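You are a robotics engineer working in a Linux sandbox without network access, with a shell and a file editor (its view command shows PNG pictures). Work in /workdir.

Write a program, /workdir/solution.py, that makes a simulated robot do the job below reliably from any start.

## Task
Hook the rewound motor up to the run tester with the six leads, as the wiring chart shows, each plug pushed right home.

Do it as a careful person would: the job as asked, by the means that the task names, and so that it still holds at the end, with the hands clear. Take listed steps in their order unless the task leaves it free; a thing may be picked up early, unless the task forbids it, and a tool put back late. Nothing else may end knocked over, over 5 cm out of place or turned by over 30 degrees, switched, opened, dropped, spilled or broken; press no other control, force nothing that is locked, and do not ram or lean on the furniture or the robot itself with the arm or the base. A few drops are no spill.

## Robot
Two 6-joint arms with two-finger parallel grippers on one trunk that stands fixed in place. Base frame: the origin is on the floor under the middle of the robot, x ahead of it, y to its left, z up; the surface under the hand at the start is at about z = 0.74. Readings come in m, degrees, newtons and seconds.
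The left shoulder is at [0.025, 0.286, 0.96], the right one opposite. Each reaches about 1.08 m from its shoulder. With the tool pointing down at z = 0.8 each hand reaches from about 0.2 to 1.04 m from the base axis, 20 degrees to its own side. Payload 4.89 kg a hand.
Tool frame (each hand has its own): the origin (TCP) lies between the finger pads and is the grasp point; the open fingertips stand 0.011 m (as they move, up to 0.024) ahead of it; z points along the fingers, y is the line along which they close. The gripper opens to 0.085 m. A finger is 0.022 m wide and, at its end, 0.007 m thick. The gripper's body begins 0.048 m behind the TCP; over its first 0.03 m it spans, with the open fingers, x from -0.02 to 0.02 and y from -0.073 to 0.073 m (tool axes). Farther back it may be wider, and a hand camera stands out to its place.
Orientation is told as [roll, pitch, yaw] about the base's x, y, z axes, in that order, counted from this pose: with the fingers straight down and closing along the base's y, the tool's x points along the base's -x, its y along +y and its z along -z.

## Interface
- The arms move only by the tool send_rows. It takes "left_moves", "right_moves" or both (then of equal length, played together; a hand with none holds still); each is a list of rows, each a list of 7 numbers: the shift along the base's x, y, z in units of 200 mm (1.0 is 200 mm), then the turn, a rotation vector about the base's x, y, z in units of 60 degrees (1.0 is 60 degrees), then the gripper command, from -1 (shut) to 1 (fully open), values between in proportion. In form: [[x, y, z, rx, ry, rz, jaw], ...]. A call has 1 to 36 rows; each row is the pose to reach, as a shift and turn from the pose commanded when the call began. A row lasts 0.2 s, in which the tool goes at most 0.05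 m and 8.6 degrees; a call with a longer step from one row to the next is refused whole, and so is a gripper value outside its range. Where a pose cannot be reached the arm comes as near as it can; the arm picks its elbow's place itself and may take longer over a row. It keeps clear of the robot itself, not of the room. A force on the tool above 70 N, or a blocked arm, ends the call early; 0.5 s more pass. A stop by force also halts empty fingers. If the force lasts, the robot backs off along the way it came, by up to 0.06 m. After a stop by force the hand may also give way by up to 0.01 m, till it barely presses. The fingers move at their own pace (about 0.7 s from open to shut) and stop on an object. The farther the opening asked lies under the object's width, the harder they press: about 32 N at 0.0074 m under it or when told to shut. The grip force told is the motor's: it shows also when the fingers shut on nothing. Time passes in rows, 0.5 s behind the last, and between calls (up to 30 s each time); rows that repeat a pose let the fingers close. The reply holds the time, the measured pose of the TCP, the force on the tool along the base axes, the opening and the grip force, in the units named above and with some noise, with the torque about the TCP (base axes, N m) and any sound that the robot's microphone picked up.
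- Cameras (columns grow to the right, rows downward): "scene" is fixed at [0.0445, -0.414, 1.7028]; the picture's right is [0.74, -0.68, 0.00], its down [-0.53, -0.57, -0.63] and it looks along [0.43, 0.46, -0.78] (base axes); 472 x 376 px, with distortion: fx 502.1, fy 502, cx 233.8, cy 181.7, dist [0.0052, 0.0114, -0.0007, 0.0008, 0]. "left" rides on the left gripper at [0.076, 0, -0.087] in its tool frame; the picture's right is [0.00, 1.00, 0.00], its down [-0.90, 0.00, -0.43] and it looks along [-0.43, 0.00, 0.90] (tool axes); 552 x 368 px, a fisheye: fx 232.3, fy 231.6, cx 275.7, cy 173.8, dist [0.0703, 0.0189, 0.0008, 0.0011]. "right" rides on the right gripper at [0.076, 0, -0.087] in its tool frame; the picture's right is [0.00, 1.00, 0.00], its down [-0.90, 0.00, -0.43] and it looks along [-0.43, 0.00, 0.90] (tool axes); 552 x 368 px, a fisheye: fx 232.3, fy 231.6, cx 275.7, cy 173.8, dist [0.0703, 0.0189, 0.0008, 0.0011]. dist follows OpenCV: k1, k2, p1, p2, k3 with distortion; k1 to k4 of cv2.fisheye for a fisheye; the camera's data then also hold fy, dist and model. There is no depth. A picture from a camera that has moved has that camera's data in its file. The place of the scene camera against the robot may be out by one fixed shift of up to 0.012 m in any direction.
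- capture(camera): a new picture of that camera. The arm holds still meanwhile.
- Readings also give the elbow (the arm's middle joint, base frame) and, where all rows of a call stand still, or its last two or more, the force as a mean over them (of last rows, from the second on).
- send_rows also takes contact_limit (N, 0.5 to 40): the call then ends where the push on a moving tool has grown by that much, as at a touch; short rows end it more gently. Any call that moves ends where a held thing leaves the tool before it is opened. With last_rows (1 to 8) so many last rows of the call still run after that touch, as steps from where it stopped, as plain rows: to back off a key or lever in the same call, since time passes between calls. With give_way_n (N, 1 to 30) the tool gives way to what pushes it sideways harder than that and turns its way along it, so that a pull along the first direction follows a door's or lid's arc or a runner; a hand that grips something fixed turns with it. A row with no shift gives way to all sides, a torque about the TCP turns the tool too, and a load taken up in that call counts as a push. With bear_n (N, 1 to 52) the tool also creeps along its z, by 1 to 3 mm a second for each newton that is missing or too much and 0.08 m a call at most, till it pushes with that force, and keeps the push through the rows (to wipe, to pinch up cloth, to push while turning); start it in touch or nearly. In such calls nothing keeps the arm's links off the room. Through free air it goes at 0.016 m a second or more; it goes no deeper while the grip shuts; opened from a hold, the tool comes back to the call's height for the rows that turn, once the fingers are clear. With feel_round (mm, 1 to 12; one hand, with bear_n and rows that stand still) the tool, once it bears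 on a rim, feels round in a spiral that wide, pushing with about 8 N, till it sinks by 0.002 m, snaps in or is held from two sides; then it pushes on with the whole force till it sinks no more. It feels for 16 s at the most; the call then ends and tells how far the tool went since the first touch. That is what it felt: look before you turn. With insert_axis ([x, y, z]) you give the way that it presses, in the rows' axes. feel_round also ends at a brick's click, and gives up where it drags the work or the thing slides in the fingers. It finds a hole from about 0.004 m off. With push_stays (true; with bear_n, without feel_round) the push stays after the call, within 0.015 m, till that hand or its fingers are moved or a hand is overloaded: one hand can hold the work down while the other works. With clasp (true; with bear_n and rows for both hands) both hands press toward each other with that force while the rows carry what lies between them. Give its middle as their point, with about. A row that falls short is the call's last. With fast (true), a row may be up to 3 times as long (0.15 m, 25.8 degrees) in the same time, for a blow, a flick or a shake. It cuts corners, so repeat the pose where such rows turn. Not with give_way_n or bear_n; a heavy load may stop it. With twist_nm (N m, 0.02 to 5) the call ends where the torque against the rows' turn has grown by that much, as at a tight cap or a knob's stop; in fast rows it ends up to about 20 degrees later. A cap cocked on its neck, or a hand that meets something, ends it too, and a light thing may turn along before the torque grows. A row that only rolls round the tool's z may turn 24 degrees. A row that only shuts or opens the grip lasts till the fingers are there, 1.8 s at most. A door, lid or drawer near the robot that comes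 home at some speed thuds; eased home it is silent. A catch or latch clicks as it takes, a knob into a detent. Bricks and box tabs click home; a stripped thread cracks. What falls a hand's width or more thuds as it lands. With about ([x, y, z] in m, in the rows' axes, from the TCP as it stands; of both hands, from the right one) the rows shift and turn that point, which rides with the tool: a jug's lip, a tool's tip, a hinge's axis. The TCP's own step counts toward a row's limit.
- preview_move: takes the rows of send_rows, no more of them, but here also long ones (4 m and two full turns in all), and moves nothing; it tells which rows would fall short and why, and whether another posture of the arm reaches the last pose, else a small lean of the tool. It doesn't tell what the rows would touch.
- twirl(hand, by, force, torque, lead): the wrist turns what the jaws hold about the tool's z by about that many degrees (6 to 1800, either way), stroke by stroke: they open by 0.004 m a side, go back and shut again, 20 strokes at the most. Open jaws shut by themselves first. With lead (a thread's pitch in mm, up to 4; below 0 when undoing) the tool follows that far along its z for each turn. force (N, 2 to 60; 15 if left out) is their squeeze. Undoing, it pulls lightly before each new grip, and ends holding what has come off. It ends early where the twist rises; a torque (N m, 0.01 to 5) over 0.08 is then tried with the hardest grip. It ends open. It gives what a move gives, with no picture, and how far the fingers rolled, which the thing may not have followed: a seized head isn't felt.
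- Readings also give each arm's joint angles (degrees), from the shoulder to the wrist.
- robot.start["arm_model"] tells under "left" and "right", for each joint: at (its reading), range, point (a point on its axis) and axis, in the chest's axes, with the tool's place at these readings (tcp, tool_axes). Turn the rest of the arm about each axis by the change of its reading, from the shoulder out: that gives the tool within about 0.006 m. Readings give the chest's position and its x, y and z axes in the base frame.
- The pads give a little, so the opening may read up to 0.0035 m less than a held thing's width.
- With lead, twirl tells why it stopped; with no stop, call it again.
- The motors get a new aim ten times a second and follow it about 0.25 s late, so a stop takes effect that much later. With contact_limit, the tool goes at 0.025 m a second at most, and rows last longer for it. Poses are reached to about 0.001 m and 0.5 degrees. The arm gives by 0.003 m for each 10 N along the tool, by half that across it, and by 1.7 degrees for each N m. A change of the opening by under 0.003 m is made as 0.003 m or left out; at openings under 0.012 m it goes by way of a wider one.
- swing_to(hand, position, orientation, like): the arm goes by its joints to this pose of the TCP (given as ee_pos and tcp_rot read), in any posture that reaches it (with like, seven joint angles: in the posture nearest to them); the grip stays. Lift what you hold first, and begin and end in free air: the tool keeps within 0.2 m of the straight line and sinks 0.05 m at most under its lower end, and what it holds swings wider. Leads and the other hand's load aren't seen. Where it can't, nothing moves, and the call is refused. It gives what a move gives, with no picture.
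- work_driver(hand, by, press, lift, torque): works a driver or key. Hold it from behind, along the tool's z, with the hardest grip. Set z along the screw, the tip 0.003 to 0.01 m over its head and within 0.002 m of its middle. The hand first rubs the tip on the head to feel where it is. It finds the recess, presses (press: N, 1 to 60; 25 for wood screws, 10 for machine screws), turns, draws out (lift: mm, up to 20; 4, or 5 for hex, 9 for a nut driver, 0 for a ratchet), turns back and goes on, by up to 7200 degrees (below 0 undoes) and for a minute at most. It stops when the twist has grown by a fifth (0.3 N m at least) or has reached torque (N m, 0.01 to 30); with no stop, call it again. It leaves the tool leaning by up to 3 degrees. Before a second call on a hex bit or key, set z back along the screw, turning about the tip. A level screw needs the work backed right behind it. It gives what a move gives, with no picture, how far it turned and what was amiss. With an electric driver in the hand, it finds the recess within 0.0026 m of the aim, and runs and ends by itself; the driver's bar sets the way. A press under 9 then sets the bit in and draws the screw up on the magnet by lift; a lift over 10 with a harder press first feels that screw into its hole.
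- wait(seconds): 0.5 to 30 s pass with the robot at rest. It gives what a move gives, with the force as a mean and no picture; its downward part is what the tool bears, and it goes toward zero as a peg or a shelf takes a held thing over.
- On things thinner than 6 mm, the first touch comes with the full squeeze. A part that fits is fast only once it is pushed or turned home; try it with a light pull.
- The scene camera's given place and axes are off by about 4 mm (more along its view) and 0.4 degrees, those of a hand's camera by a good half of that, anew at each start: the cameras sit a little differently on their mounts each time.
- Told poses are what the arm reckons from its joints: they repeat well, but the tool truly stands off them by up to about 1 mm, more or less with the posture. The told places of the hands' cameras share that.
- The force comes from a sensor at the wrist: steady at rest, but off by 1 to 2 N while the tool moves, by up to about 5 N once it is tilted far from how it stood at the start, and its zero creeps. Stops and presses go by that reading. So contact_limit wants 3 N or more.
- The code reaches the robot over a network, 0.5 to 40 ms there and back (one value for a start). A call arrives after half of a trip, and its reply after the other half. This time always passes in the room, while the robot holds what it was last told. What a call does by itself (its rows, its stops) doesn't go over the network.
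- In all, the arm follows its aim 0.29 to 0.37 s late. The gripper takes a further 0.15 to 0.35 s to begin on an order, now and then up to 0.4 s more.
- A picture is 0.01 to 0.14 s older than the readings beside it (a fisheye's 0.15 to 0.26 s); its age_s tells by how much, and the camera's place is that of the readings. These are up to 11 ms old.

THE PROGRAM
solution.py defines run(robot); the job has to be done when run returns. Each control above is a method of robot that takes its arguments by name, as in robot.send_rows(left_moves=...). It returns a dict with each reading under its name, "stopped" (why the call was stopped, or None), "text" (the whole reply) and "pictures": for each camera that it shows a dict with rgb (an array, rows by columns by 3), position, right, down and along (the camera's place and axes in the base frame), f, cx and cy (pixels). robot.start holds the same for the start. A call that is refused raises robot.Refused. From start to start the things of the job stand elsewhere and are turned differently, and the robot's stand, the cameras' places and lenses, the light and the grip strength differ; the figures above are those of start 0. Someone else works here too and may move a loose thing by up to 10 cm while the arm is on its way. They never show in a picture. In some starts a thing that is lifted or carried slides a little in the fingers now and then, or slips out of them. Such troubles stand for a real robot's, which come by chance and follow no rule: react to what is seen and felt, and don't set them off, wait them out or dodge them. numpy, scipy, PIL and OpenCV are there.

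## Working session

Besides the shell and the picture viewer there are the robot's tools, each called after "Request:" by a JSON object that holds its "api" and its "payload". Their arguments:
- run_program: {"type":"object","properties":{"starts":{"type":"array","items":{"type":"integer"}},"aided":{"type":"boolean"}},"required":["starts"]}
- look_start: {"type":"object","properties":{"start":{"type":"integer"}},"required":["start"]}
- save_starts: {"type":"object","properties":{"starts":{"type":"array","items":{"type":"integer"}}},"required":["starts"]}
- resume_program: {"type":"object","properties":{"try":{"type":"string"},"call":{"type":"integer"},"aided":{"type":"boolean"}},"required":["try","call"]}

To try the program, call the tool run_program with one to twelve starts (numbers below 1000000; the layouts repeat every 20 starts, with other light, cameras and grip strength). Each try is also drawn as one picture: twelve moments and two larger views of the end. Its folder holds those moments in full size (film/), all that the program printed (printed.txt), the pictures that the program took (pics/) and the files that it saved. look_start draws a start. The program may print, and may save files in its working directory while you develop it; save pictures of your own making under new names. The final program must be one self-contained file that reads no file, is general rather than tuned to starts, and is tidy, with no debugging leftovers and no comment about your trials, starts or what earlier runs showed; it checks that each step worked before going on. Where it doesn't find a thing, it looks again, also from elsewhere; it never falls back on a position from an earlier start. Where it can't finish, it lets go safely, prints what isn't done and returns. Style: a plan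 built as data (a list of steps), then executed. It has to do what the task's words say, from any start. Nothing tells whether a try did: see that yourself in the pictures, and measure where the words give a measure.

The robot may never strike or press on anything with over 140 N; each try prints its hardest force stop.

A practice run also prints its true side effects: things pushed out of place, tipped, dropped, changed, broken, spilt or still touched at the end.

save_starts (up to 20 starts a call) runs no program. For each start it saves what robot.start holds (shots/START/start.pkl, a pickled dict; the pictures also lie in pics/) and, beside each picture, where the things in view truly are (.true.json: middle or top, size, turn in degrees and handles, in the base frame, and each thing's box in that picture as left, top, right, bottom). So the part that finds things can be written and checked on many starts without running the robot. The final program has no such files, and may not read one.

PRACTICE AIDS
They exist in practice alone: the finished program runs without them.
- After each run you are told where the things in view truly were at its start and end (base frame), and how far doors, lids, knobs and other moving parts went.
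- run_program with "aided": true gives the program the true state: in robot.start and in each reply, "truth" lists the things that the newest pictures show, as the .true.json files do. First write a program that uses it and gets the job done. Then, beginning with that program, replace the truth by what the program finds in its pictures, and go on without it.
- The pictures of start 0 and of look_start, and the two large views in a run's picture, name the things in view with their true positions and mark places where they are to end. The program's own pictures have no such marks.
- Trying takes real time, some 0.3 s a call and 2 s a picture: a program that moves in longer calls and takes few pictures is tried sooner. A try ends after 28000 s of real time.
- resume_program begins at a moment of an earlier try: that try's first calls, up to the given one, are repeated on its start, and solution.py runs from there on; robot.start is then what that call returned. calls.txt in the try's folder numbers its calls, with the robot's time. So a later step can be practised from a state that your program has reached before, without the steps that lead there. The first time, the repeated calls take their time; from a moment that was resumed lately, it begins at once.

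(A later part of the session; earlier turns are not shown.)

```bash
cd /workdir && cat src/60_job.py
```

```text
# ---------------------------------------------------------------- handling the leads

GRIP_BACK = 0.020       # how far behind its front a plug is taken
STANDOFF = 0.035        # how far before its socket a pin stops for a last look
HOVER = 0.005           # and from how far it is tapped
HANG = 0.58             # the height of the hand from which a lead hangs clear of the bench
SPAN = 0.44             # how far from one plug the other may lie with the cord still slack
SNAG = 6.5              # the rise in pull, in newtons, that tells of a caught cord
AWKWARD = 2.5           # the cost of a grasp from which the plug is first moved to a better place
BRINK = 0.15            # how far in front of the devices the strip along the bench's edge begins
SKEWS = (0, 10, -10, 20, -20, 30, -30, 40, -40)
STARTED = 0.0095        # the depth short of which a pin that won't go on is wedged
WOBBLE = 3              # degrees that the hand rocks to free it
# Where a pin is tapped to find its hole: farther out the way that a plug can pivot in the fingers than across it.
TAPS = sorted(((0.002 * i + 0.001 * (j % 2), 0.0017 * j) for i in range(-4, 5) for j in range(-2, 3)),
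              key=lambda tap: np.hypot(tap[0] / 2, tap[1]))[:25]
GIVE = 0.00042          # metres that arm and pads yield for each newton along the pin
# For each device: how the fingers may lean on the plug and the hand be spun about the pin, best first; from where
# the hand comes to the socket; and which way it leaves.
Entry = namedtuple("Entry", "tilts spins approach retreat")
ENTRIES = {
    "tester": Entry({45: 0, 55: 0.4, 35: 0.8, 28: 1.2, 21: 1.8}, (10, 20, 0, 30, -10, 40, -20, 50, -30, 60, -40, -50),
                    (-0.02, -0.02, 0.07), (-0.02, 0, 0.07)),
    "motor": Entry({55: 0, 45: 1.2}, (15, 0, 30, -15, -30, -45, -60, -75, -90), (-0.01, -0.06, 0.04), (-0.04, 0, 0.06)),
}

# A way to hold a plug for its socket, with the last joint's angle there; and a way to take a lying plug so.
Option = namedtuple("Option", "cost hold spin roll")
Grasp = namedtuple("Grasp", "cost plug option skew opening pose")


class Job(Bench):
    """The right hand plugs the leads in; the left one holds the tester and fetches what lies too far off."""

    def __init__(self, robot):
        super().__init__(robot)
        self.worker, self.helper = self.hands["right"], self.hands["left"]
        self.braced = self.doubted = False
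        self.failed_grasps = []
        self.failed_entries = Counter()
        self.troubles = 0
        self.aim = dict.fromkeys(MODELS, 0.0)

    # ------------------------------------------------------------ choosing

    def options(self, name, socket):
        """For each lean of the fingers, the best way for the working hand to enter the socket."""
        hand, device, entry, options = self.worker, self.devices[name], ENTRIES[name], []
        for tilt, tilt_cost in entry.tilts.items():
            hold, ways = Hold(tilt, GRIP_BACK), []
            for rank, spin in enumerate(entry.spins):
                before = hold.entering(device, socket, spin, -STANDOFF)
                poses = [hold.entering(device, socket, spin, PIN), hold.from_behind().entering(device, socket, spin, PIN),
                         before, shifted(before, entry.approach)]
                room = self.room_at(hand, *poses, shifted(poses[1], entry.retreat), fingers=False)
                if room > 0:
                    joints = [hand.arm.inverse(pose) for pose in poses]
                    cost = tilt_cost + 0.15 * rank + 100 * max(0.012 - room, 0) + 0.7 * self.failed_entries[socket, tilt]
                    ways.append(Option(cost + max(9 - min(map(hand.arm.slack, joints)), 0) / 3, hold, spin, joints[0][5]))
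            options += sorted(ways, key=lambda way: way.cost)[:1]
        if not options:
            raise Setback("the socket is out of reach")
        return options

    def best_grasp(self, hand, plugs, options, flat=None, skews=SKEWS):
        """The best way for the hand to take one of the plugs, or None."""
        best, brink = None, self.middle()[0] - BRINK
        for skew, option, plug in product(skews, options, plugs):
            inland = max(min(plug.centre[0], brink) - min(other.centre[0] for other in plugs), 0)
            cost, opening = option.cost + (skew / 25) ** 2 - min(40 * inland, 1.2), NARROW + 0.0003 * abs(skew)
            if best and cost >= best.cost:
                continue
            clutter, aside = flat.clutter(plug, option.hold, skew, opening) if flat else (0, 0)
            pose = option.hold.lying(plug, skew, aside)
            room = self.room_at(hand, pose, shifted(pose, 0.06 * UP))
            if room < 0.003:
                continue
            joints = hand.arm.inverse(pose)
            cost += abs(joints[5] - option.roll) / 6 + max(22 - hand.arm.slack(joints), 0) / 6
            cost += 120 * max(0.014 - room, 0) + 8 * clutter + max(52 - np.degrees(joints[2]), 0) / 6
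            cost += sum(2 for failed in self.failed_grasps if len(paced([failed, pose], 0.006, 7)) == 1)
            if not best or cost < best.cost:
                best = Grasp(cost, plug, option, skew, opening, pose)
        return best

    def free_spot(self, lead, xs, ys, best):
        """The spot of that range where a plug of the lead would lie free and handy, its pin to the right."""
        free, hold = self.free_bench(lead), Hold(max(ENTRIES["motor"].tilts), GRIP_BACK)
        outlet = self.devices["tester"].socket(LEADS[lead].tester)

        def cost(offset):
            spot = self.middle() + (*offset, PLUG_RADIUS)
            gap = GROUND.read(free, spot + np.outer((-0.01, 0.02), heading(90))).min()
            room = self.room_at(self.worker, hold.lying(Plug(None, spot, -90, 1)))
            return (max(0.05 - gap, 0) + 2 * max(np.linalg.norm(spot - outlet) - SPAN, 0) + max(0.03 - room, 0)
                    + 0.15 * np.linalg.norm(np.subtract(offset, best)) + max(0.42 - spot[0], 0) * (spot[1] < -0.3))

        offset = min(product(np.arange(*xs, 0.015), np.arange(*ys, 0.015)), key=cost)
        log("spot", np.array(offset), round(cost(offset), 3))
        return Plug(LEADS[lead].colour, self.middle() + (*offset, PLUG_RADIUS), -90, 0.76)

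    def right_spot(self, lead):
        return self.free_spot(lead, (-0.175, -0.07), (-0.49, -0.39), (-0.13, -0.45))

    def front_spot(self, lead):
        return self.free_spot(lead, (-0.215, -0.16), (-0.05, 0.09), (-0.2, 0.04))

    def aloft(self, position, roll):
        """A pose for carrying a plug level, with the wrist turned well to the side of its stop that roll lies on."""
        hand = self.worker
        return Pose(position, facing(bearing(hand.arm.outward(position)) + 22 * np.sign(roll), min(hand.hold.tilt, 36)))

    def dips(self, hand):
        """Lines of poses that lift a plug off the bench and tip its pin down, so that crossing cords slide off."""
        start, azimuth = hand.pose, hand.hold.azimuth(hand.pose.rotation)
        inland = np.clip(self.middle()[0] - BRINK - start.position[0], 0, 0.04)
        for dip, x in product((33, 17, 0), (inland, 0, -0.025)):
            yield [shifted(start, 0.02 * UP), Pose(start.position + (x, 0, 0.06), facing(azimuth, hand.hold.tilt - dip))]

    def hoists(self, over, roll):
        """Lines of poses that lift the lead till it hangs free and then take it to over."""
        hand, start = self.worker, self.worker.pose
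        for pull, straight, extra in product((0, 0.06, 0.12, 0.2, 0.3), (0.19, 0.08), (0, 360, -360)):
            inwards = pull * unit((over - start.position) * (1, 1, 0))
            top = self.aloft(np.r_[start.position[:2], over[2]] + inwards, roll)
            yaw = wrap(hand.hold.azimuth(top.rotation) - hand.hold.azimuth(start.rotation)) + extra
            if abs(yaw) < 340:
                yield [*turning([start.position + straight * UP + inwards / 3, top.position],
                                start.rotation, top.rotation, yaw),
                       *(self.aloft(top.position + (over - top.position) * share, roll) for share in (0.25, 0.5, 0.75, 1))]

    def descents(self, way, roll, goal):
        """Lines of poses that set the hanging plug down and draw its cord out along the way to the goal."""
        hand = self.worker
        down, drawn = (self.aloft(hand.pose.position + shift, roll) for shift in (-0.06 * UP, 0.06 * way - 0.09 * UP))
        for power, bow in product((1, 3, 0.5), (0, 0.04, 0.08)):
            line = []
            for share in np.linspace(0, 1, 9):
                position = drawn.position + (goal.position - drawn.position) * share + np.sin(np.pi * share) * bow * heading(0)
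                line.append(between(self.aloft(position, roll), Pose(position, goal.rotation), share ** power))
            yield [down, *line]

    def arches(self, hand, lead, goal):
        """Lines of poses that take a plug from the bench round the front of the tester to the goal over the motor."""
        start, hold = hand.pose, hand.hold
        outlet, motor = self.devices["tester"].socket(LEADS[lead].tester), self.devices["motor"]
        azimuth = hold.azimuth(goal.rotation)
        level = facing(azimuth, hold.tilt)
        clockwise = (azimuth - hold.azimuth(start.rotation) - 90) % 360 - 270
        for rise, out, yaw in product((0, 0.03, -0.03), (0, 0.05, -0.05), (clockwise, clockwise + 360, clockwise - 360)):
            lifted = start.position + 0.1 * UP
            front = outlet + (-0.17 - out, -0.03, 0.29 + rise)
            beside = motor.origin + (-0.10 - out, -0.14, 0.32 + rise)
            if abs(yaw) < 330:
                yield [between(start, shifted(start, 0.1 * UP), 0.5), *turning([lifted, front], start.rotation, level, yaw),
                       *turning([front, beside], level, goal.rotation, 0), shifted(goal, ENTRIES["motor"].approach), goal]

    def bracing_pose(self, socket, busy):
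        """The helping hand's pose on the tester's top, clear of the working hand at the busy poses."""
        hand, tester = self.helper, self.devices["tester"]
        others = np.vstack([self.worker.arm.balls(self.worker.arm.inverse(pose)) for pose in busy])
        _, _, _, _, top = tester.model.boxes[0]
        ways = []
        for lean, x, aside, azimuth in product((0, 12, 24, 34), (0.07, 0.095), (0, 0.03, 0.06), (120, 90, 150, 60)):
            spot = tester.point(x, 0.5 * tester.model.sockets[socket][1] + aside, top)
            rotation = turn(np.radians(lean) * np.cross(hand.arm.outward(spot), UP)) @ facing(azimuth, 0)
            pose = Pose(spot - rotation[:, 2] * FINGER_CORNER[2], rotation)
            cost = lean / 20 + 15 * aside + 10 * (x - 0.07)
            if not ways or cost < min(way[0] for way in ways):
                room = self.room_at(hand, pose, shifted(pose, 0.06 * UP), others=others, fingers=False, cords=True)
                if room > -0.012:
                    cost += max(20 - hand.arm.slack(hand.arm.inverse(pose)), 0) / 15
                    ways.append((cost + 150 * max(0.012 - room, 0), pose))
        if not ways:
            raise Setback("the tester cannot be held")
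        log("brace cost", round(min(way[0] for way in ways), 2))
        return min(ways, key=lambda way: way[0])[1]

    # ------------------------------------------------------------ taking up, carrying and putting down

    def lower(self, hand, pose):
        """Lower the fingertips until they touch; returns how far above the pose that was."""
        self.move(hand, shifted(pose, 0.016 * UP), step=0.02, rest=1)
        self.move(hand, shifted(pose, -0.006 * UP), step=0.003, contact_limit=4)
        return hand.measured.position[2] - pose.position[2]

    def rise(self, hand):
        self.move(hand, shifted(hand.pose, 0.06 * UP), step=0.02, rest=1)
        hand.pose = hand.measured

    def close_grasp(self, hand, lead, options, limit):
        """The best way to take a plug of the lead as a close look shows it; None if its cost is over the limit."""
        limit -= 1.2 * self.troubles
        grasp = self.best_grasp(hand, self.loose[lead], options)
        for _ in range(3):
            log("far cost", hand.side, grasp and round(grasp.cost - grasp.option.cost, 2))
            if not grasp or grasp.cost - grasp.option.cost > limit:
                return None
            expected = self.last_seen[lead] = grasp.plug.centre
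            flat = self.inspect(hand, expected, grasp.plug.azimuth + grasp.skew)
            grasp = self.best_grasp(hand, self.note_plugs(lead, flat), options, flat)
            if grasp and np.linalg.norm(grasp.plug.centre - expected) < 0.06:
                log("grasp", hand.side, round(grasp.cost, 2), grasp.plug.centre[:2], round(grasp.plug.azimuth), "tilt", grasp.option.hold.tilt,
                    "spin", grasp.option.spin, "skew", grasp.skew, flat.clutter(grasp.plug, grasp.option.hold, grasp.skew, grasp.opening))
                return grasp if grasp.cost - grasp.option.cost < limit + 2.5 else None
            grasp = grasp or self.best_grasp(hand, self.loose[lead], options)
        return None

    def pick(self, hand, lead, grasp):
        """Lower the fingers to the bench round a plug or a cord and shut them on it."""
        self.failed_grasps.append(grasp.pose)
        hand.set_opening(grasp.opening)
        self.travel({hand: shifted(grasp.pose, 0.06 * UP)}, rest=1)
        height = self.lower(hand, grasp.pose)
        log("touch", round(height * 1000, 1))
        if height > 0.003:
            self.set_fingers(hand, grasp.opening - 0.0055)
            height = self.lower(hand, grasp.pose)
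            log("touch", round(height * 1000, 1))
        hand.hold, hand.lead = grasp.option.hold, lead
        if height < 0.0035:
            self.move(hand, shifted(hand.pose, 0.0008 * UP))
            self.set_fingers(hand, 0)
        if height >= 0.0035 or not hand.holding():
            self.let_go(hand)
            self.rise(hand)
            raise Setback("the fingers did not get the lead")
        self.failed_grasps.pop()
        hand.way_back, hand.idle = [hand.pose], hand.force
        self.loose[lead] = [plug for plug in self.loose[lead] if plug is not grasp.plug]
        self.lying[LEADS[lead].colour][:] = False
        self.look(hand)

    def carry(self, hand, line, stretch=3, step=0.033, rest=0):
        """Follow the line with a lead, a stretch of rows at a time, as long as it stays held and its cord is free."""
        rows = paced([hand.pose, *line], step) + [line[-1]] * rest
        for first in range(0, len(rows), stretch):
            pull, part = hand.force, rows[first:first + stretch]
            reply = self.play({hand: part})
            if not hand.holding() or "left the tool" in reply["text"]:
                raise Setback("the lead slipped out of the fingers")
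            if reply["stopped"] or max(np.linalg.norm(hand.force - pull), np.linalg.norm(hand.force - hand.idle) / 2.5) > SNAG:
                raise Setback("the cord is caught")
            if np.linalg.norm(hand.measured.position - part[-1].position) > 0.012:
< truncated lines 247-305 >
...oal)
        return True

    def cord_grasp(self, lead):
        """A hand and a way for it to take the lead by a bare stretch of its cord."""
        options = [Option(tilt / 20, Hold(tilt, BODY / 2, widths=(0.001, 0.0135)), 0, 0) for tilt in (4, 20)]
        tried = [(pose.position, 0.02) for pose in self.failed_grasps]
        for _ in range(5):
            spot = self.bare_cord(lead, tried)
            if spot is None:
                break
            tried.append((spot, 0.05))
            viewer = self.viewer(spot, 180)
            if viewer:
                flat = self.inspect(viewer, spot, 180)
                cords = [cord._replace(azimuth=cord.azimuth + half) for cord in flat.cords(LEADS[lead].colour)
                         if np.linalg.norm(cord.centre - spot) < 0.06 for half in (0, 180)][:12]
                for hand in (self.worker, self.helper):
                    grasp = self.best_grasp(hand, cords, options, flat, skews=(0, 25, -25, 50, -50))
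                    log("cord", hand.side, spot, len(cords), grasp and (round(grasp.cost, 2), grasp.skew, grasp.plug))
                    if grasp and grasp.cost < 7:
                        self.park(self.other(hand))
                        return hand, grasp
        raise Setback("no part of the lead can be taken")

    def drag(self, hand, position):
        """Draw a held cord towards the position for as long as it follows easily."""
        turned = wrap(bearing(hand.pose.position - position) - hand.hold.azimuth(hand.pose.rotation))
        goal = Pose(position, yawed(hand.pose.rotation, np.clip(turned, -20, 20)))
        rows = paced([hand.pose, *self.clearest(hand, self.routes(hand, goal, TABLE + 0.1))], 0.01)
        if self.play({hand: rows}, contact_limit=5)["stopped"]:
            self.move(hand, shifted(hand.pose, 0.03 * unit(hand.force - hand.idle)), step=0.02)

    def tow(self, lead):
        """Take the lead by its cord and draw it out, so that a plug comes to lie on the open bench."""
        hand, grasp = self.cord_grasp(lead)
        self.pick(hand, lead, grasp)
        self.loose[lead] = []
        front = self.middle() + (-0.17, -0.1, 0.1)
        if hand is self.worker and not self.plugged_ends(lead):
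            roll = hand.joints[5]
            self.lay_out(lead, roll, self.aloft(front, roll))
        else:
            spot = (self.right_spot(lead) if hand is self.worker else self.front_spot(lead)).centre
            inwards = 0.07 * unit((front - spot) * (1, 1, 0))
            self.drag(hand, spot + inwards + 0.22 * UP)
            self.drag(hand, np.r_[hand.pose.position[:2], TABLE + 0.08] + inwards)
        self.release(hand)

    def lay_out(self, lead, roll, goal):
        """Hang the lead from the hand, lay its free end down on the right, and go on to the goal."""
        hand, place = self.worker, self.right_spot(lead)
        way = unit((goal.position - place.centre) * (1, 1, 0))
        self.carry(hand, self.clearest(hand, self.dips(hand)))
        over = place.centre - 0.04 * way + 0.025 * hand.arm.outward(place.centre) + (HANG - PLUG_RADIUS) * UP
        line = self.clearest(hand, self.hoists(over, roll))
        self.loose[lead] = []
        self.carry(hand, line[:-4])
        self.carry(hand, line[-4:], stretch=36, step=0.025, rest=6)
        self.robot.capture(camera="scene")
        self.carry(hand, self.clearest(hand, self.descents(way, roll, goal)), stretch=36, step=0.03, rest=1)
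        self.loose[lead] = [place]

    def resting_pose(self, roll):
        """Where the plug held before the tester could be put down."""
        hand = self.worker
        poses = (hand.hold.lying(Plug(None, hand.tip() + (-out, -0.03, 0), side * np.sign(roll), 1))
                 for out in (0.04, 0.01) for side in (60, 90, 30))
        return max(poses, key=lambda pose: min(self.room_at(hand, pose, shifted(pose, 0.06 * UP)), 0.02))

    # ------------------------------------------------------------ plugging in

    def brace(self, socket, busy):
        """Hold the tester down with the helping hand."""
        hand, pose = self.helper, self.bracing_pose(socket, busy)
        hand.set_opening(0)
        self.travel({hand: shifted(pose, 0.06 * UP)}, height=TABLE + 0.26, rest=1)
        self.braced = True
        height = self.lower(hand, pose)
        log("brace touch", round(height * 1000, 1))
        if not -0.005 < height < 0.012:
            raise Setback("the tester's top is not where it should be")
        self.play({hand: [hand.pose] * 4}, bear_n=50, push_stays=True, insert_axis=(-UP).tolist())

    def unbrace(self):
        if self.braced:
            self.braced = False
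            self.rise(self.helper)
            self.helper.set_opening(NARROW)

    def depth(self, name, socket):
        device = self.devices[name]
        return (self.worker.tip() - device.socket(socket)) @ device.inward

    def press(self, name, socket, force):
        """Push the pin on, a little at a time, until the plug snaps home or the push reaches that force."""
        hand, inward = self.worker, self.devices[name].inward
        for _ in range(16):
            missing = force - (hand.idle - hand.force) @ inward
            log("   tip", ((hand.tip() - self.devices[name].socket(socket)) @ self.devices[name].axes * 1000).round(1), round(force - missing, 1))
            if self.snapped or missing < 1.5 or self.depth(name, socket) > PIN + 0.004 + 0.0002 * force:
                break
            self.play({hand: [shifted(hand.pose, min(0.0035, GIVE * missing + 0.0004) * inward)]})
        self.play({hand: [hand.measured]})

    def wobble(self, name, force):
        """Rock the hand in a cone about the pin's tip while it pushes with that force, which frees a wedged pin."""
        hand, device = self.worker, self.devices[name]
        upright, tip = hand.measured.rotation, hand.tip() + GIVE * force * device.inward
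        leans = (np.radians(WOBBLE) * heading(phase)[:2] @ device.face_axes for phase in range(0, 720, 60))
        rotations = [*(turn(lean) @ upright for lean in leans), upright]
        self.play({hand: [Pose(tip - rotation @ hand.hold.tip, rotation) for rotation in rotations]})
        self.play({hand: [hand.measured]})
        log("   WOBBLE", force, ((hand.tip() - device.origin) @ device.inward * 1000).round(1))

    def sticks(self, name):
        """Whether the pin holds against a light pull, as it does only in a hole."""
        hand, inward = self.worker, self.devices[name].inward
        self.play({hand: [shifted(hand.pose, -0.003 * inward)] * 2})
        pull = (hand.force - hand.idle) @ inward
        log("   pull", round(pull, 1))
        self.play({hand: [hand.measured]})
        return pull > 2

    def ease(self):
        """Yield to the force on the tool until the hand stands where it is told to."""
        hand = self.worker
        for _ in range(4):
            if np.linalg.norm(hand.force - hand.idle) > 4:
                self.play({hand: [shifted(hand.pose, 0.6 * GIVE * (hand.force - hand.idle))]})
        hand.pose = hand.measured

    def seat(self, name, socket, force):
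        """The snap sounds a little before a plug is home, so rock it on for as long as it goes deeper."""
        for _ in range(3):
            before = self.depth(name, socket)
            self.wobble(name, force)
            log("   SEAT", round(before * 1000, 1), round(self.depth(name, socket) * 1000, 1))
            if self.depth(name, socket) < before + 0.0007:
                break

    def regrip(self, hold):
        """Let go of a plug that sticks in its socket and take it again with that hold."""
        hand, tip = self.worker, self.worker.tip()
        self.set_fingers(hand, 0.018)
        hand.pose = hand.measured
        self.move(hand, Pose(tip - hand.pose.rotation @ hold.tip, hand.pose.rotation), step=0.01, rest=1)
        hand.hold = hold
        self.set_fingers(hand, 0)

    def tap(self, name, socket):
        """Tap the pin on the face round where it stands until it dips, and leave it over the deepest place."""
        hand, inward = self.worker, self.devices[name].inward
        start, across, depths, places = hand.pose, hand.pose.rotation[:, 1], [], []
        for along, aside in TAPS:
            places.append(shifted(start, along * np.cross(inward, across) + aside * across))
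            down = shifted(places[-1], (HOVER + min([0.001, *depths]) + 0.0035) * inward)
            self.play({hand: [places[-1], down, down]})
            depths.append(self.depth(name, socket))
            self.play({hand: [places[-1]]})
            if max(depths) > min([0.001, *depths]) + 0.002:
                break
        log("   TAPS", (np.array(depths) * 1000).round(1), np.array(TAPS[np.argmax(depths)]) * 1000)
        self.play({hand: [places[np.argmax(depths)]]})

    def start_pin(self, name, socket, spin):
        """Feel for the hole and push the pin part of the way in; returns whether it is in the hole."""
        hand, device = self.worker, self.devices[name]
        across = device.face_axes[0]
        self.snapped = False
        self.move(hand, shifted(hand.hold.entering(device, socket, spin, -HOVER), self.aim[name] * across),
                  step=0.012, rest=2)
        hand.idle = hand.force
        self.look(hand)
        self.tap(name, socket)
        reply = self.play({hand: [hand.pose] * 2}, bear_n=10, feel_round=5, insert_axis=device.inward.tolist())
        self.ease()
        if "sank" not in reply["text"] and self.depth(name, socket) < 0.007:
            return False
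        offset = (hand.tip() - device.socket(socket)) @ across
        self.press(name, socket, 15)
        for _ in range(2):
            if not self.snapped and self.depth(name, socket) < STARTED:
                self.wobble(name, 14)
        if self.snapped or (0.007 < self.depth(name, socket) < PIN + 0.008 and self.sticks(name)):
            self.aim[name] += 0.5 * (np.clip(offset, -0.002, 0.002) - self.aim[name])
            return True
        return False

    def drive_home(self, name, socket):
        """Push a started plug home from behind its body; failing that, take it by its body again."""
        hand = self.worker
        body, tail = hand.hold, hand.hold.from_behind()
        for _ in range(3):
            self.regrip(tail)
            if hand.holding():
                break
            change = 0.004 if hand.opening > tail.widths[0] else -0.004
            tail = Hold(tail.tilt, tail.back + change, tail.lift, tail.widths)
        for force in (26, 36, 48):
            if not self.snapped and hand.holding():
                self.press(name, socket, force)
            if not self.snapped and hand.holding() and self.depth(name, socket) < PIN + 0.008:
                self.wobble(name, 0.7 * force)
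            if self.snapped:
                self.seat(name, socket, 0.85 * force)
                return
        self.regrip(body)

    def insert(self, name, socket, spin):
        """Push the held plug home and let go of it, or draw it back out."""
        hand, device = self.worker, self.devices[name]
        started = self.start_pin(name, socket, spin)
        if started:
            self.drive_home(name, socket)
        if not self.snapped:
            self.look(hand)
            for _ in range(3 * started):
                self.wobble(name, -12)
            self.move(hand, shifted(hand.pose, -0.025 * device.inward), step=0.006, rest=1)
            hand.pose = hand.measured
            raise Setback("the plug did not go home")
        self.plugged.add((name, socket))
        self.troubles = 0
        self.let_go(hand)
        hand.pose = hand.measured
        self.move(hand, shifted(hand.pose, ENTRIES[name].retreat), step=0.02, rest=1)
        hand.pose = hand.measured
        self.look(hand)

    def take(self, lead, name, socket):
        """Take a loose plug of the lead in a hold that suits the socket, after moving it to a better place if need be."""
        options = self.options(name, socket)
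        for _ in range(4):
            found = self.loose[lead] or self.search(lead)
            grasp = self.close_grasp(self.worker, lead, options, AWKWARD)
            if grasp:
                self.pick(self.worker, lead, grasp)
                self.failed_entries[socket, grasp.option.hold.tilt] += 1
                return grasp.option
            if self.loose[lead] or not found:
                log("BRING OUT")
                if not self.bring_out(lead):
                    log("TOW")
                    self.tow(lead)
                self.troubles = 0
        raise Setback("no plug of the lead can be taken")

    def plug_tester(self, lead):
        """Push one plug of the lead home in the tester, and leave the other lying handy on the right."""
        hand, socket = self.worker, LEADS[lead].tester
        if ("tester", socket) in self.plugged:
            return
        doubted, self.doubted = self.doubted, False
        if doubted:
            self.check(hand, "tester")
        _, hold, spin, roll = self.take(lead, "tester", socket)

        def at(depth):
            return hold.entering(self.devices["tester"], socket, spin, depth)

        self.lay_out(lead, roll, shifted(at(-STANDOFF), ENTRIES["tester"].approach))
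        rest = self.resting_pose(roll)
        hand.way_back = [rest, hand.pose]
        if not self.correct(hand, "tester") and not doubted:
            self.doubted = True
            raise Setback("the tester is not where it was")
        self.carry(hand, [at(-STANDOFF)], stretch=36, step=0.025)
        self.brace(socket, [at(-STANDOFF), at(PIN)])
        hand.pose = hand.measured
        self.correct(hand, "tester")
        self.insert("tester", socket, spin)
        self.unbrace()

    def plug_motor(self, lead):
        """Take the lead's other plug round to the motor and push it home there."""
        hand, socket = self.worker, LEADS[lead].motor
        if ("motor", socket) in self.plugged:
            return
        if not self.plugged_ends(lead):
            raise Setback("its other end is not in the tester")
        self.check(self.helper, "motor")
        _, hold, spin, _ = self.take(lead, "motor", socket)
        before = hold.entering(self.devices["motor"], socket, spin, -STANDOFF)
        self.carry(hand, self.clearest(hand, self.arches(hand, lead, before)), rest=2)
        hand.pose = hand.measured
        self.insert("motor", socket, spin)

    def recover(self):
        """After a setback: take the helping hand off the tester, and take any held plug back and put it down."""
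        self.troubles = (self.troubles + 1) % 6
        self.unbrace()
        for hand in self.hands.values():
            if hand.holding():
                with suppress(Setback):
                    self.take_back(hand)
            if hand.hold:
                self.release(hand)

    def withdraw(self):
        for hand in self.hands.values():
            self.park(hand)
```

```bash
cd /workdir && sed -n 245,308p src/60_job.py; cat src/70_plan.py; cat dev/hooks.py dev/e10.py dev/e12.py dev/res.py; cat tmp/n.py
```

```text
                raise Setback("the cord is caught")
            if np.linalg.norm(hand.measured.position - part[-1].position) > 0.012:
                raise Setback("the %s hand did not arrive" % hand.side)
            hand.way_back += part

    def put_down(self, hand, pose):
        """Lay the held plug on the bench at the pose and let go of it."""
        self.lower(hand, pose)
        self.move(hand, shifted(hand.pose, 0.001 * UP))
        azimuth = hand.hold.azimuth(hand.pose.rotation)
        centre = hand.tip() - (PIN + BODY / 2) * heading(azimuth)
        self.loose[hand.lead].insert(0, Plug(LEADS[hand.lead].colour, np.r_[centre[:2], GROUND.z], azimuth, 0.76))
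        self.let_go(hand)
        self.rise(hand)

    def release(self, hand):
        """Lay what the hand holds on the bench right below it; where there is no room for that, just let go."""
        position, rotation = hand.pose
        lowest = min((rotation @ (FINGER_CORNER * (side, 1, 1)))[2] for side in (1, -1))
        below = Pose(np.r_[position[:2], TABLE - min(lowest, (rotation @ hand.hold.tip)[2])], rotation)
        if hand.holding() and self.room_at(hand, hand.pose, below, cords=True) > 0:
            self.put_down(hand, below)
        else:
            self.let_go(hand)
            self.rise(hand)

    def take_back(self, hand):
        """Carry the held plug back the way it came and put it down."""
        rest, *way = hand.way_back
        self.move(hand, hand.pose, *way[::-1], step=0.03)
        self.move(hand, *self.clearest(hand, self.routes(hand, shifted(rest, 0.03 * UP), TABLE)), step=0.03)
        if hand.holding():
            self.put_down(hand, rest)

    def let_go(self, hand):
        self.last_seen[hand.lead] = hand.tip()
        self.set_fingers(hand, NARROW)
        hand.hold = None

    def bring_out(self, lead):
        """With either hand, move a plug of the lead to the open bench; returns False if no plug can be taken."""
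        offers = []
        for hand in self.hands.values():
            place = self.right_spot(lead) if hand is self.worker and self.plugged_ends(lead) else self.front_spot(lead)
            holds = [Hold(tilt, GRIP_BACK) for tilt in (35, 20, 5, 50)]
            options = [Option(0.2 * rank, hold, 0, hand.arm.inverse(hold.lying(place))[5])
                       for rank, hold in enumerate(holds) if self.room_at(hand, hold.lying(place)) > 0]
            grasp = self.best_grasp(hand, self.loose[lead], options)
            offers += [(grasp.cost, hand, place, options)] if grasp else []
        if not offers:
            return False
        _, hand, place, options = min(offers, key=lambda offer: offer[0])
        grasp = self.close_grasp(hand, lead, options, AWKWARD + 2.4)
        if not grasp:
            return False
        self.pick(hand, lead, grasp)
        self.loose[lead] = []
        goal = hand.hold.lying(place)
        self.carry(hand, self.clearest(hand, self.dips(hand)))
        self.carry(hand, self.clearest(hand, self.routes(hand, shifted(goal, 0.05 * UP), TABLE + 0.12)))
        self.put_down(hand, goal)
        return True

    def cord_grasp(self, lead):


# ---------------------------------------------------------------- the plan

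# Each step is a method of the job, its arguments, and how often it is tried. The tester's sockets are filled from
# left to right, so that no cord on its way to the motor crosses a socket that is still free.
Step = namedtuple("Step", "action arguments tries")
WIRING = [Step(action, (lead,), 8) for lead in LEADS for action in ("plug_tester", "plug_motor")]
PLAN = [
    Step("survey", (), 3),
    *WIRING,
    *WIRING,    # a second round takes up what the first one had to leave
    Step("withdraw", (), 3),
]


def perform(job, step):
    """Try a step until it works; returns None, or else what went wrong last."""
    trouble = None
    for _ in range(step.tries):
        try:
            log("=====", step.action, *step.arguments)
            getattr(job, step.action)(*step.arguments)
            return None
        except Exception as setback:
            trouble = setback
            log("SETBACK", step.arguments, setback, "" if isinstance(setback, Setback) else "CRASH " + repr(__import__("traceback").format_exc()))
            job.robot.capture(camera="scene")
        try:
            job.recover()
        except Exception as setback:
            trouble = setback
            log("SETBACK in recover", setback, "" if isinstance(setback, Setback) else "CRASH " + repr(__import__("traceback").format_exc()))
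    return trouble


def execute(job, plan):
    troubles = {}
    for step in plan:
        troubles[step] = perform(job, step)
        if not job.devices:
            break
    for step, trouble in troubles.items():
        if trouble:
            print("Not done: %s: %s" % (" ".join((step.action, *step.arguments)), trouble))


def run(robot):
    execute(Job(robot), PLAN)

# ---- dev hooks
import time, pickle, sys
_T0=time.time();_LOG=open('log.txt','w');_N=[0,0,0.]
def log(*a):
    _LOG.write(f'[{time.time()-_T0:5.0f}s c{_N[0]} t={_N[2]}] '+' '.join(str(x) for x in a)+'\n');_LOG.flush()
np.set_printoptions(precision=4,suppress=True,linewidth=200)
class Spy:
    def __init__(s,r): s.r=r;s.start=r.start;s.Refused=r.Refused;s.last=r.start
    def __getattr__(s,n):
        f=getattr(s.r,n)
        def g(**k):
            r=f(**k);_N[0]+=1
            if 't' in r:_N[2]=r['t'];s.last=r
            if n=='capture':
                c=k['camera'];p=dict(r['pictures'][c]);log('cap',c)
                p.pop('rgb');pickle.dump(dict(pic=p,last={a:b for a,b in s.last.items() if a!='pictures'},state=_STATE()),open(f'c_{_N[0]:03d}_{c}.pkl','wb'))
            else:
                hs=[h for h in('left','right') if h+'_moves' in k]
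                x=' '.join(f"{h[0].upper()}{len(k[h+'_moves'])} p={r[h+'_ee_pos']} r={r[h+'_tcp_rot']} F={r[h+'_ft_force']} o={r[h+'_opening']}" for h in hs if h+'_ee_pos' in r)
                ex=[l[:160] for l in r['text'].split('\n') if not l.startswith(('left_','right_','chest','t:','left joints','right joints','stops so far'))]
                log(' ',n[:4],x,{a:b for a,b in k.items() if 'moves' not in a and a!='insert_axis'} or '',ex or '')
            return r
        return g
_CELL=[None]
def _STATE():
    c=_CELL[0]
    if c is None:return None
    return dict(mounts={s:h.mount for s,h in c.hands.items()},devices={n:d.pose for n,d in c.devices.items()},plugged=list(c.plugged),holds={s:(h.hold.tilt,h.hold.back,h.hold.tip) for s,h in c.hands.items() if h.hold},loose={k:[tuple(p) for p in v] for k,v in getattr(c,'loose',{}).items()})
_ci=Cell.__init__
def _init(s,robot,*a,**k): _ci(s,robot,*a,**k);_CELL[0]=s
Cell.__init__=_init
def run(robot):
    j=Job(Spy(robot));execute(j,PLAN[:NSTEPS]+PLAN[-1:]);j.robot.capture(camera='scene');print(len(j.plugged),'plugged')
def rep(j,name,socket,tag):
    h=j.worker;d=j.devices[name]
    print(tag,((h.tip()-d.socket(socket))@d.axes*1000).round(1),(h.force-h.idle).round(0),'SNAP' if j.snapped else '',round(h.opening*1000,1),_N[2])
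def about(h,pose,rv):
    tip=pose.position+pose.rotation@h.hold.tip;R=turn(rv)@pose.rotation
    return Pose(tip-R@h.hold.tip,R)
# res.py run call : writes tmp/state.py with restore(robot) -> Job in the state of the last picture up to that call
import sys,glob,pickle,os,numpy as np
r,n=sys.argv[1],int(sys.argv[2])
fs=[f for f in glob.glob(f'/workdir/runs/{r}/c_*.pkl') if int(os.path.basename(f).split('_')[1])<=n]
f=max(fs,key=lambda s:int(os.path.basename(s).split('_')[1]));st=pickle.load(open(f,'rb'))['state']
def L(x):
    if isinstance(x,np.ndarray):return x.tolist()
    if isinstance(x,np.generic):return x.item()
    if isinstance(x,dict):return {k:L(v) for k,v in x.items()}
    if isinstance(x,(list,tuple)):return type(x)(L(v) for v in x)
    return x
open('/workdir/tmp/state.py','w').write(f'''
def restore(robot):
    st={L(st)!r}
    _N[0]={n}
    j=Job(Spy(robot))
    for s,m in st['mounts'].items():j.hands[s].mount=np.array(m)
    j.devices={{n:Device(n,*p) for n,p in st['devices'].items()}}
    for k in st['plugged']:j.plugged.add(tuple(k))
    for s,h in st['holds'].items():
        j.hands[s].hold=Hold(h[0],h[1]);j.hands[s].hold.tip=np.array(h[2]);j.hands[s].set_opening(0)
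    j.loose={{k:[Plug(p[0],np.array(p[1]),*p[2:]) for p in v] for k,v in st['loose'].items()}}
    return j
''')
print(f)
NSTEPS=25
```

```bash
cd /workdir && cat src/40_arm.py src/50_cell.py
```

```text
# ---------------------------------------------------------------- the arms

JOINTS = [0, 1, 3, 4, 5, 6]
TOOL_DOWN = np.diag([-1.0, 1.0, -1.0])
FULL_OPENING = 0.085
PARKING = {"left": (-10, -21, 62, 41, 130, 0), "right": (-58, -21, 92, 71, 90, -58)}
CAMERA = np.array([0.076, 0.0, -0.087])
FINGER_CORNER = np.array([-0.011, 0.0, 0.0235])
# Balls (x, y, z, radius) that cover the nearly shut gripper; the first FINGER_BALLS are its fingertips.
FINGER_BALLS, UPPER_ARM_BALLS = 4, 5
GRIPPER = np.array(
    [(0, s * y, z, r) for y, z, r in ((0.008, 0.012, 0.012), (0.012, -0.010, 0.014), (0.026, -0.027, 0.015),
                                      (0.040, -0.044, 0.014), (0.053, -0.062, 0.015), (0.028, -0.072, 0.024))
     for s in (-1, 1)]
    + [(0, 0, -0.10, 0.04), (0, 0, -0.14, 0.04), (0, 0, -0.18, 0.043), (0, 0, -0.242, 0.06),
       (0.083, 0, -0.102, 0.028), (0.05, 0, -0.12, 0.015)])

Pose = namedtuple("Pose", "position rotation")


def shifted(pose, shift):
    return Pose(pose.position + shift, pose.rotation)


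def yawed(rotation, degrees):
    return turn(np.radians(degrees) * UP) @ rotation


class Kinematics:
    """One arm's joints, kept in the posture family that it starts in and away from its singular poses."""

    def __init__(self, start, side):
        model, chest = start["arm_model"][side], np.array(start["chest position"])
        self.home = np.radians(model["at"])[JOINTS]
        self.limits = np.radians(model["range"])[JOINTS]
        self.limits[2], self.limits[4] = np.radians((18, 158.5)), np.radians((18, 162))
        self.limits[1, 0] = np.radians(-50)
        self.blocked = []
        self.points = np.array(model["point"])[JOINTS] + chest
        self.axes = np.array([unit(model["axis"][j]) for j in JOINTS])
        self.tool = Pose(np.array(model["tcp"]) + chest,
                         Rotation.from_matrix(np.array(model["tool_axes"]).T).as_matrix())

    def forward(self, joints):
        """The tool's pose, and a point on and the direction of each joint's axis."""
        rotation, shift, points, axes = np.eye(3), np.zeros(3), np.empty((6, 3)), np.empty((6, 3))
        for i, change in enumerate(joints - self.home):
            points[i], axes[i] = rotation @ self.points[i] + shift, rotation @ self.axes[i]
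            rotation = rotation @ turn(self.axes[i] * change)
            shift = points[i] - rotation @ self.points[i]
        return Pose(rotation @ self.tool.position + shift, rotation @ self.tool.rotation), points, axes

    def inverse(self, pose, near=None):
        """The joints that reach the pose inside their ranges, or None."""
        joints = np.array(self.home if near is None else near)
        for _ in range(40):
            now, points, axes = self.forward(joints)
            error = np.r_[pose.position - now.position, 0.3 * cv2.Rodrigues(pose.rotation @ now.rotation.T)[0][:, 0]]
            if np.linalg.norm(error) < 2e-4:
                if near is None:
                    joints[5] = np.radians(wrap(np.degrees(joints[5])))
                return joints if self.slack(joints) > (3 if near is None else min(0.5, self.slack(near) - 1)) else None
            jacobian = np.vstack([np.cross(axes, now.position - points).T, 0.3 * axes.T])
            change = np.linalg.solve(jacobian.T @ jacobian + 1e-4 * np.eye(6), jacobian.T @ error)
            joints += change * min(1, 0.5 / np.abs(change).max())
        return None

    def slack(self, joints):
        """How many degrees are left to the nearest end of a range, or to a posture that has proved blocked."""
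        margins = [np.abs(joints - blocked).max() - np.radians(2) for blocked in self.blocked]
        return np.degrees(min(*(joints - self.limits[:, 0]), *(self.limits[:, 1] - joints), *margins))

    def raised(self, joints, rise):
        """The joints with which the tool stands that much higher, leaning as it comes and the arm no more stretched."""
        joints = np.array(joints)
        for _ in range(4):
            pose, points, axes = self.forward(joints)
            lifts = np.cross(axes, pose.position - points)[1:3, 2]
            free = lifts * (1, joints[2] > np.radians(100))
            joints[1:3] += free / (free @ free + 0.01) * rise / 4
        return joints

    def outward(self, position):
        """The level direction in which the arm points when its wrist is at the position."""
        offset = (self.tool.position - self.points[0]) @ self.axes[1] * np.sign(self.axes[1][1])
        reach = (position - self.points[0])[:2]
        return heading(bearing(reach) - np.degrees(np.arcsin(offset / max(np.linalg.norm(reach), 0.2))))

    def balls(self, joints):
        """Balls (x, y, z, radius) that cover the gripper and the arm."""
        pose, points, axes = self.forward(joints)
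        gripper = np.column_stack([pose.position + GRIPPER[:, :3] @ pose.rotation.T, GRIPPER[:, 3]])
        upper_end = points[2] + axes[1] * ((points[1] - points[2]) @ axes[1])
        links = [(points[1], upper_end, 0.07, UPPER_ARM_BALLS), (points[2], points[3], 0.06, 7),
                 (points[3], points[4], 0.06, 3)]
        return np.vstack([gripper] + [np.column_stack([np.linspace(a, b, n), np.full(n, radius)])
                                      for a, b, radius, n in links])


class Hand:
    """One arm: what it was last told and what it last read."""

    def __init__(self, robot, side):
        self.side, self.arm = side, Kinematics(robot.start, side)
        self.parking = self.arm.forward(np.radians(PARKING[side]))[0]
        self.parked = self.arm.balls(np.radians(PARKING[side]))
        self.mount = np.zeros(6)
        self.hold, self.lead, self.way_back = None, None, []
        self.read(robot.start)
        self.idle = self.force
        self.pose, self.jaw = self.measured, 2 * min(self.opening / FULL_OPENING, 1) - 1

    def read(self, reply):
        side = self.side
        rotation = Rotation.from_euler("xyz", reply[side + "_tcp_rot"], degrees=True).as_matrix() @ TOOL_DOWN
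        self.measured = Pose(np.array(reply[side + "_ee_pos"]), rotation)
        self.joints = np.radians(reply[side + "_joint angles"])[JOINTS]
        self.force = np.array(reply[side + "_ft_force"])
        self.opening = reply[side + "_opening"]

    def set_opening(self, opening):
        self.jaw = 2 * opening / FULL_OPENING - 1

    def rows(self, poses, longest_turn=168):
        """The rows of one call along the poses, as far as they turn the tool by less than that many degrees."""
        rows, turned = [], np.zeros(3)
        for pose in poses:
            short = turn_between(self.pose.rotation, pose.rotation)
            long = short * (1 - 2 * np.pi / max(np.linalg.norm(short), 1e-9))
            turned = min(short, long, key=lambda way: np.linalg.norm(way - turned))
            if rows and np.degrees(np.linalg.norm(turned)) > longest_turn:
                break
            rows.append([*((pose.position - self.pose.position) / 0.2).tolist(), *(np.degrees(turned) / 60).tolist(),
                         float(self.jaw)])
        return rows

    def holding(self):
        return bool(self.hold) and self.hold.widths[0] < self.opening < self.hold.widths[1]

    def tip(self):
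        return self.measured.position + self.measured.rotation @ self.hold.tip


def between(a, b, share):
    return Pose(a.position + (b.position - a.position) * share,
                turn(turn_between(a.rotation, b.rotation) * share) @ a.rotation)


def paced(poses, step=0.04, angle=8.0):
    """Evenly spaced rows along a line of poses, none longer than step metres or angle degrees."""
    marks = np.cumsum([0] + [max(np.linalg.norm(b.position - a.position) / step,
                                 np.degrees(np.linalg.norm(turn_between(a.rotation, b.rotation))) / angle, 1e-6)
                             for a, b in zip(poses, poses[1:])])
    places = np.interp(np.linspace(0, marks[-1], int(np.ceil(marks[-1])) + 1)[1:], marks, np.arange(len(poses)))
    firsts = np.minimum(places.astype(int), len(poses) - 2)
    return [between(poses[i], poses[i + 1], place - i) for i, place in zip(firsts, places)]


def turning(points, first, last, yaw):
    """Poses along the points that go from the first orientation to the last by way of that yaw."""
    marks = np.cumsum([0, *(np.linalg.norm(np.diff(points, axis=0), axis=1) + 1e-6)])
    rest = turn_between(first, yawed(last, -yaw))
    places = np.union1d(marks, np.linspace(0, marks[-1], 13))
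    return [Pose(np.array([np.interp(place, marks, axis) for axis in np.transpose(points)]),
                 yawed(turn(rest * place / marks[-1]) @ first, yaw * place / marks[-1])) for place in places]


def facing(azimuth, tilt):
    """The tool leaning tilt degrees from straight down, its fingers and its camera towards the azimuth."""
    ahead, tilt = heading(azimuth), np.radians(tilt)
    return tool_frame(ahead * np.sin(tilt) - UP * np.cos(tilt), ahead)


def viewpoint(target, distance, rotation):
    """The pose from which the hand's camera sees the target in the part of the picture free of fingers."""
    return Pose(target - rotation @ (CAMERA + distance * np.array([-0.21, 0, 0.98])), rotation)


class Hold:
    """How a plug sits in the fingers: their tilt, and their lowest corner's place behind its front and over its foot."""

    def __init__(self, tilt, back, lift=0.0007, widths=(0.0085, 0.0135)):
        self.tilt, self.back, self.lift, self.widths = tilt, back, lift, widths
        self.pin = np.array([np.cos(np.radians(tilt)), 0, np.sin(np.radians(tilt))])
        self.under = np.array([-self.pin[2], 0, self.pin[0]])
        self.tip = FINGER_CORNER - (PLUG_RADIUS - lift) * self.under + (back + PIN) * self.pin

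    def from_behind(self):
        """The hold on the plug's tail, with the fingers' front corners just behind its body."""
        ahead, _, above = -2 * FINGER_CORNER[0] * self.pin
        below_axis = 0.001 + max(45 - self.tilt, 0) / 12000
        return Hold(self.tilt, BODY + 0.002 + ahead, PLUG_RADIUS - below_axis - above, (0.003, 0.0085))

    def lying(self, plug, skew=0.0, aside=0.0):
        """The tool's pose, fingertips on the bench, about a lying plug."""
        rotation = facing(plug.azimuth + skew, self.tilt)
        spot = plug.centre + (BODY / 2 - self.back) * heading(plug.azimuth) + aside * rotation[:, 1]
        return Pose(np.r_[spot[:2], TABLE] - rotation @ FINGER_CORNER, rotation)

    def azimuth(self, rotation):
        """The way the pin points, or would point if it were pitched up level."""
        return bearing(rotation @ (self.pin - self.under))

    def entering(self, device, socket, spin, depth=0.0):
        """The tool's pose, spun about the pin by spin degrees, with the pin that deep in the socket."""
        upright = device.axes[:, 0] if abs(device.inward[2]) > 0.5 else -UP
        under = turn(np.radians(spin) * device.inward) @ upright
        rotation = tool_frame(self.pin[2] * device.inward + self.pin[0] * under, device.inward)
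        return Pose(device.socket(socket) + depth * device.inward - rotation @ self.tip, rotation)

# ---------------------------------------------------------------- moving about the bench

TRUNK_RADIUS = 0.13
BASE_RADIUS = 0.15      # how near the wrist may come to the axis that the arm swings about
STAND = (0.18, 0.80)    # how far ahead and how high the plate under the arms reaches
# Ways round an obstacle: (rise, bow towards the robot) of a straight crossing, and degrees for each joint of a swing.
DETOURS = ((0, 0), (0.04, 0), (0.02, 0.06), (0.08, 0), (0.08, 0.08), (0.13, 0), (0.13, 0.12), (0.2, 0), (0.2, 0.12),
           (0.28, 0.06), (0.1, -0.08))
SWINGS = ((0, 0, 0, 0, 0, 0), (0, -20, 30, 0, 0, 0), (0, -15, 0, 0, 0, 0), (0, 0, -25, 0, 0, 0),
          (20, -10, 10, 0, 0, 0), (-20, -10, 10, 0, 0, 0))


class Setback(Exception):
    """A step did not work this time."""


def ball_gaps(balls, others):
    """The gap from each ball to the nearest of the others."""
    return (np.linalg.norm(balls[:, None, :3] - others[:, :3], axis=2) - others[:, 3]).min(1) - balls[:, 3]


class Cell:
    """Both hands, what is known to stand on the bench, and safe moves among it."""

    def __init__(self, robot):
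        self.robot = robot
        self.hands = {side: Hand(robot, side) for side in ("left", "right")}
        self.devices = {}
        self.plugged = set()
        self.snapped = False

    def other(self, hand):
        return self.hands["right" if hand.side == "left" else "left"]

    def middle(self):
        return np.mean([device.origin for device in self.devices.values()], axis=0)

    def look(self, hand):
        return View(self.robot.capture(camera=hand.side)["pictures"][hand.side], hand.mount)

    def play(self, paths, **options):
        """Send each hand along its rows of poses, in as many calls as that takes; returns the last reply."""
        count, first = max(len(path) for path in paths.values()), 0
        while first < count:
            parts = {hand: [path[min(i, len(path) - 1)] for i in range(first, min(first + 36, count))]
                     for hand, path in paths.items()}
            rows = {hand: hand.rows(part) for hand, part in parts.items()}
            size = min(len(hand_rows) for hand_rows in rows.values())
            reply = self.robot.send_rows(**{hand.side + "_moves": rows[hand][:size] for hand in rows}, **options)
            self.snapped |= "snap" in reply["text"]
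            for hand in self.hands.values():
                hand.read(reply)
            short = reply["stopped"] or "bear_n" in options or "as far as the arm can" in reply["text"]
            for hand, part in parts.items():
                hand.pose = hand.measured if short else part[size - 1]
            first = count if short else first + size
        return reply

    def move(self, hand, *poses, step=0.04, rest=0, **options):
        """Move straight through the poses and stay there for rest more rows."""
        return self.play({hand: paced([hand.pose, *poses], step) + [poses[-1]] * rest}, **options)

    def set_fingers(self, hand, opening):
        hand.set_opening(opening)
        return self.play({hand: [hand.pose]})

    def clearance(self, hand, joints, others=None, fingers=True, cords=False):
        """The least gap between the arm and the room, the devices, the plugs in them and the other arm's balls."""
        balls = hand.arm.balls(joints)
        centres, radii = balls[:, :3], balls[:, 3]
        gaps = [centres[FINGER_BALLS:, 2] - radii[FINGER_BALLS:] - TABLE,
                (np.hypot(centres[:, 0], centres[:, 1]) - radii - TRUNK_RADIUS)[:len(GRIPPER)],
                np.linalg.norm((centres[-1:] - hand.arm.points[0])[:, :2], axis=1) - BASE_RADIUS,
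                np.linalg.norm(np.maximum(centres[:, ::2] - STAND, 0), axis=1) - radii,
                ball_gaps(balls[:len(GRIPPER)], balls[len(GRIPPER):][:UPPER_ARM_BALLS]) - 0.025]
        others = self.other(hand).parked if others is None else others
        gaps.append(ball_gaps(balls, others) - 0.02)
        if len(self.devices) == len(MODELS):
            x, y, z = (centres - self.middle()).T
            chart = np.column_stack([0.17 + 0.25 * np.maximum(z - 0.1, 0) - x, np.abs(y) - 0.28, z - 0.48])
            gaps += [np.linalg.norm(np.maximum(chart, 0), axis=1) - radii, 0.675 - y - radii, 0.45 - x - radii]
        if not fingers:
            centres, radii = centres[FINGER_BALLS:], radii[FINGER_BALLS:]
        elif hand.hold:
            tool = hand.arm.forward(joints)[0]
            centres, radii = np.vstack([centres, tool.position + tool.rotation @ hand.hold.tip]), np.r_[radii, 0.008]
        gaps += [device.distance(centres) - radii for device in self.devices.values()]
        for name, socket in self.plugged:
            device = self.devices[name]
            for out, radius in [(0.008, 0.007), (0.022, 0.007), (0.034, 0.005)] + [(0.055, 0.025)] * cords:
                gaps.append(np.linalg.norm(centres - device.socket(socket) + out * device.inward, axis=1)
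                            - radii - radius)
        return min(gap.min() for gap in gaps)

    def room_at(self, hand, *poses, **options):
        """The least clearance at a few poses close together; minus one where one of them is out of reach."""
        joints, room = None, np.inf
        for pose in poses:
            joints = hand.arm.inverse(pose, joints)
            if joints is None or hand.arm.slack(joints) < 3.5:
                return -1.0
            room = min(room, self.clearance(hand, joints, **options))
        return room

    def room_along(self, hand, line):
        """The arm's joints along a line of poses, and by how much it clears everything there more than it has to."""
        other = self.other(hand)
        others, path = other.arm.balls(other.joints), [hand.joints]
        for pose in line:
            path.append(hand.arm.inverse(pose, path[-1]))
            if path[-1] is None:
                return path, -np.inf
        gaps = np.array([self.clearance(hand, joints, others, cords=True) for joints in path])
        wanted = np.full(len(gaps), 0.015)
        wanted[:4] = np.minimum(wanted[:4], gaps[0] - 0.002)
        wanted[-4:] = np.minimum(wanted[-4:], gaps[-1] - 0.002)
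        return path, min(gaps - wanted)

    def can_follow(self, hand, line, path):
        """Ask the robot whether its own body lets the hand follow the line, and note the posture where it doesn't."""
        text = self.robot.preview_move(**{hand.side + "_moves": hand.rows(line, 270)})["text"]
        short = re.search(r"row (\d+):", text)
        if short:
            log("PREVIEW", text[:200], np.degrees(path[int(short[1])]).round())
            hand.arm.blocked.append(path[int(short[1])])
        return not short

    def clearest(self, hand, lines):
        """The first line of poses that keeps clear of everything, or else one that only brushes past cords."""
        tight = []
        for line in lines:
            path, room = self.room_along(hand, line)
            if room >= 0 and self.can_follow(hand, line, path):
                return line
            if -0.014 < room < 0:
                tight.append((room, line, path))
        for _, line, path in sorted(tight, key=lambda way: -way[0]):
            if self.can_follow(hand, line, path):
                return line
        raise Setback("there is no clear way for the %s hand" % hand.side)

    def routes(self, hand, goal, height):
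        """Lines of poses to the goal: first straight ones that cross at that height or more, then swings of the joints."""
        start, first, last = hand.pose, hand.joints, hand.arm.inverse(goal)
        if last is None:
            return
        shares = np.linspace(0, 1, 13)
        rotations = [hand.arm.forward(first + (last - first) * share)[0].rotation for share in shares]
        rotations[0], rotations[-1] = start.rotation, goal.rotation
        for slant, (rise, bow) in product((0, 0.7), DETOURS):
            a, b = (p + max(height + rise - p[2], 0) * (UP - slant * hand.arm.outward(p))
                    for p in (start.position, goal.position))
            crossing = [Pose(a + (b - a) * share + np.sin(np.pi * share) * np.array([-bow, 0, rise / 2]), rotation)
                        for share, rotation in zip(shares, rotations)]
            yield [between(start, crossing[0], 0.5), *crossing, between(crossing[-1], goal, 0.5), goal]
        for rise, swing in product((0.04, 0.12, 0.22), SWINGS):
            a, b = (hand.arm.raised(joints, max(height + rise - pose.position[2], 0))
                    for joints, pose in ((first, start), (last, goal)))
            crossing = [a + (b - a) * share + np.sin(np.pi * share) * np.radians(swing) for share in shares]
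            yield [*(hand.arm.forward(joints)[0] for joints in ((first + a) / 2, *crossing, (b + last) / 2)), goal]

    def travel(self, goals, height=TABLE + 0.1, rest=2):
        """Take each hand to its goal by a clear route."""
        paths = {hand: paced([hand.pose, *self.clearest(hand, self.routes(hand, goal, height))]) + [goal] * rest
                 for hand, goal in goals.items()}
        reply = self.play(paths)
        for hand, goal in goals.items():
            if reply["stopped"] or np.linalg.norm(hand.measured.position - goal.position) > 0.01:
                raise Setback("the %s hand did not arrive" % hand.side)
            if rest:
                hand.pose = hand.measured

    def park(self, hand):
        if np.linalg.norm(hand.pose.position - hand.parking.position) > 0.02:
            self.travel({hand: hand.parking}, height=TABLE + 0.25, rest=0)
```

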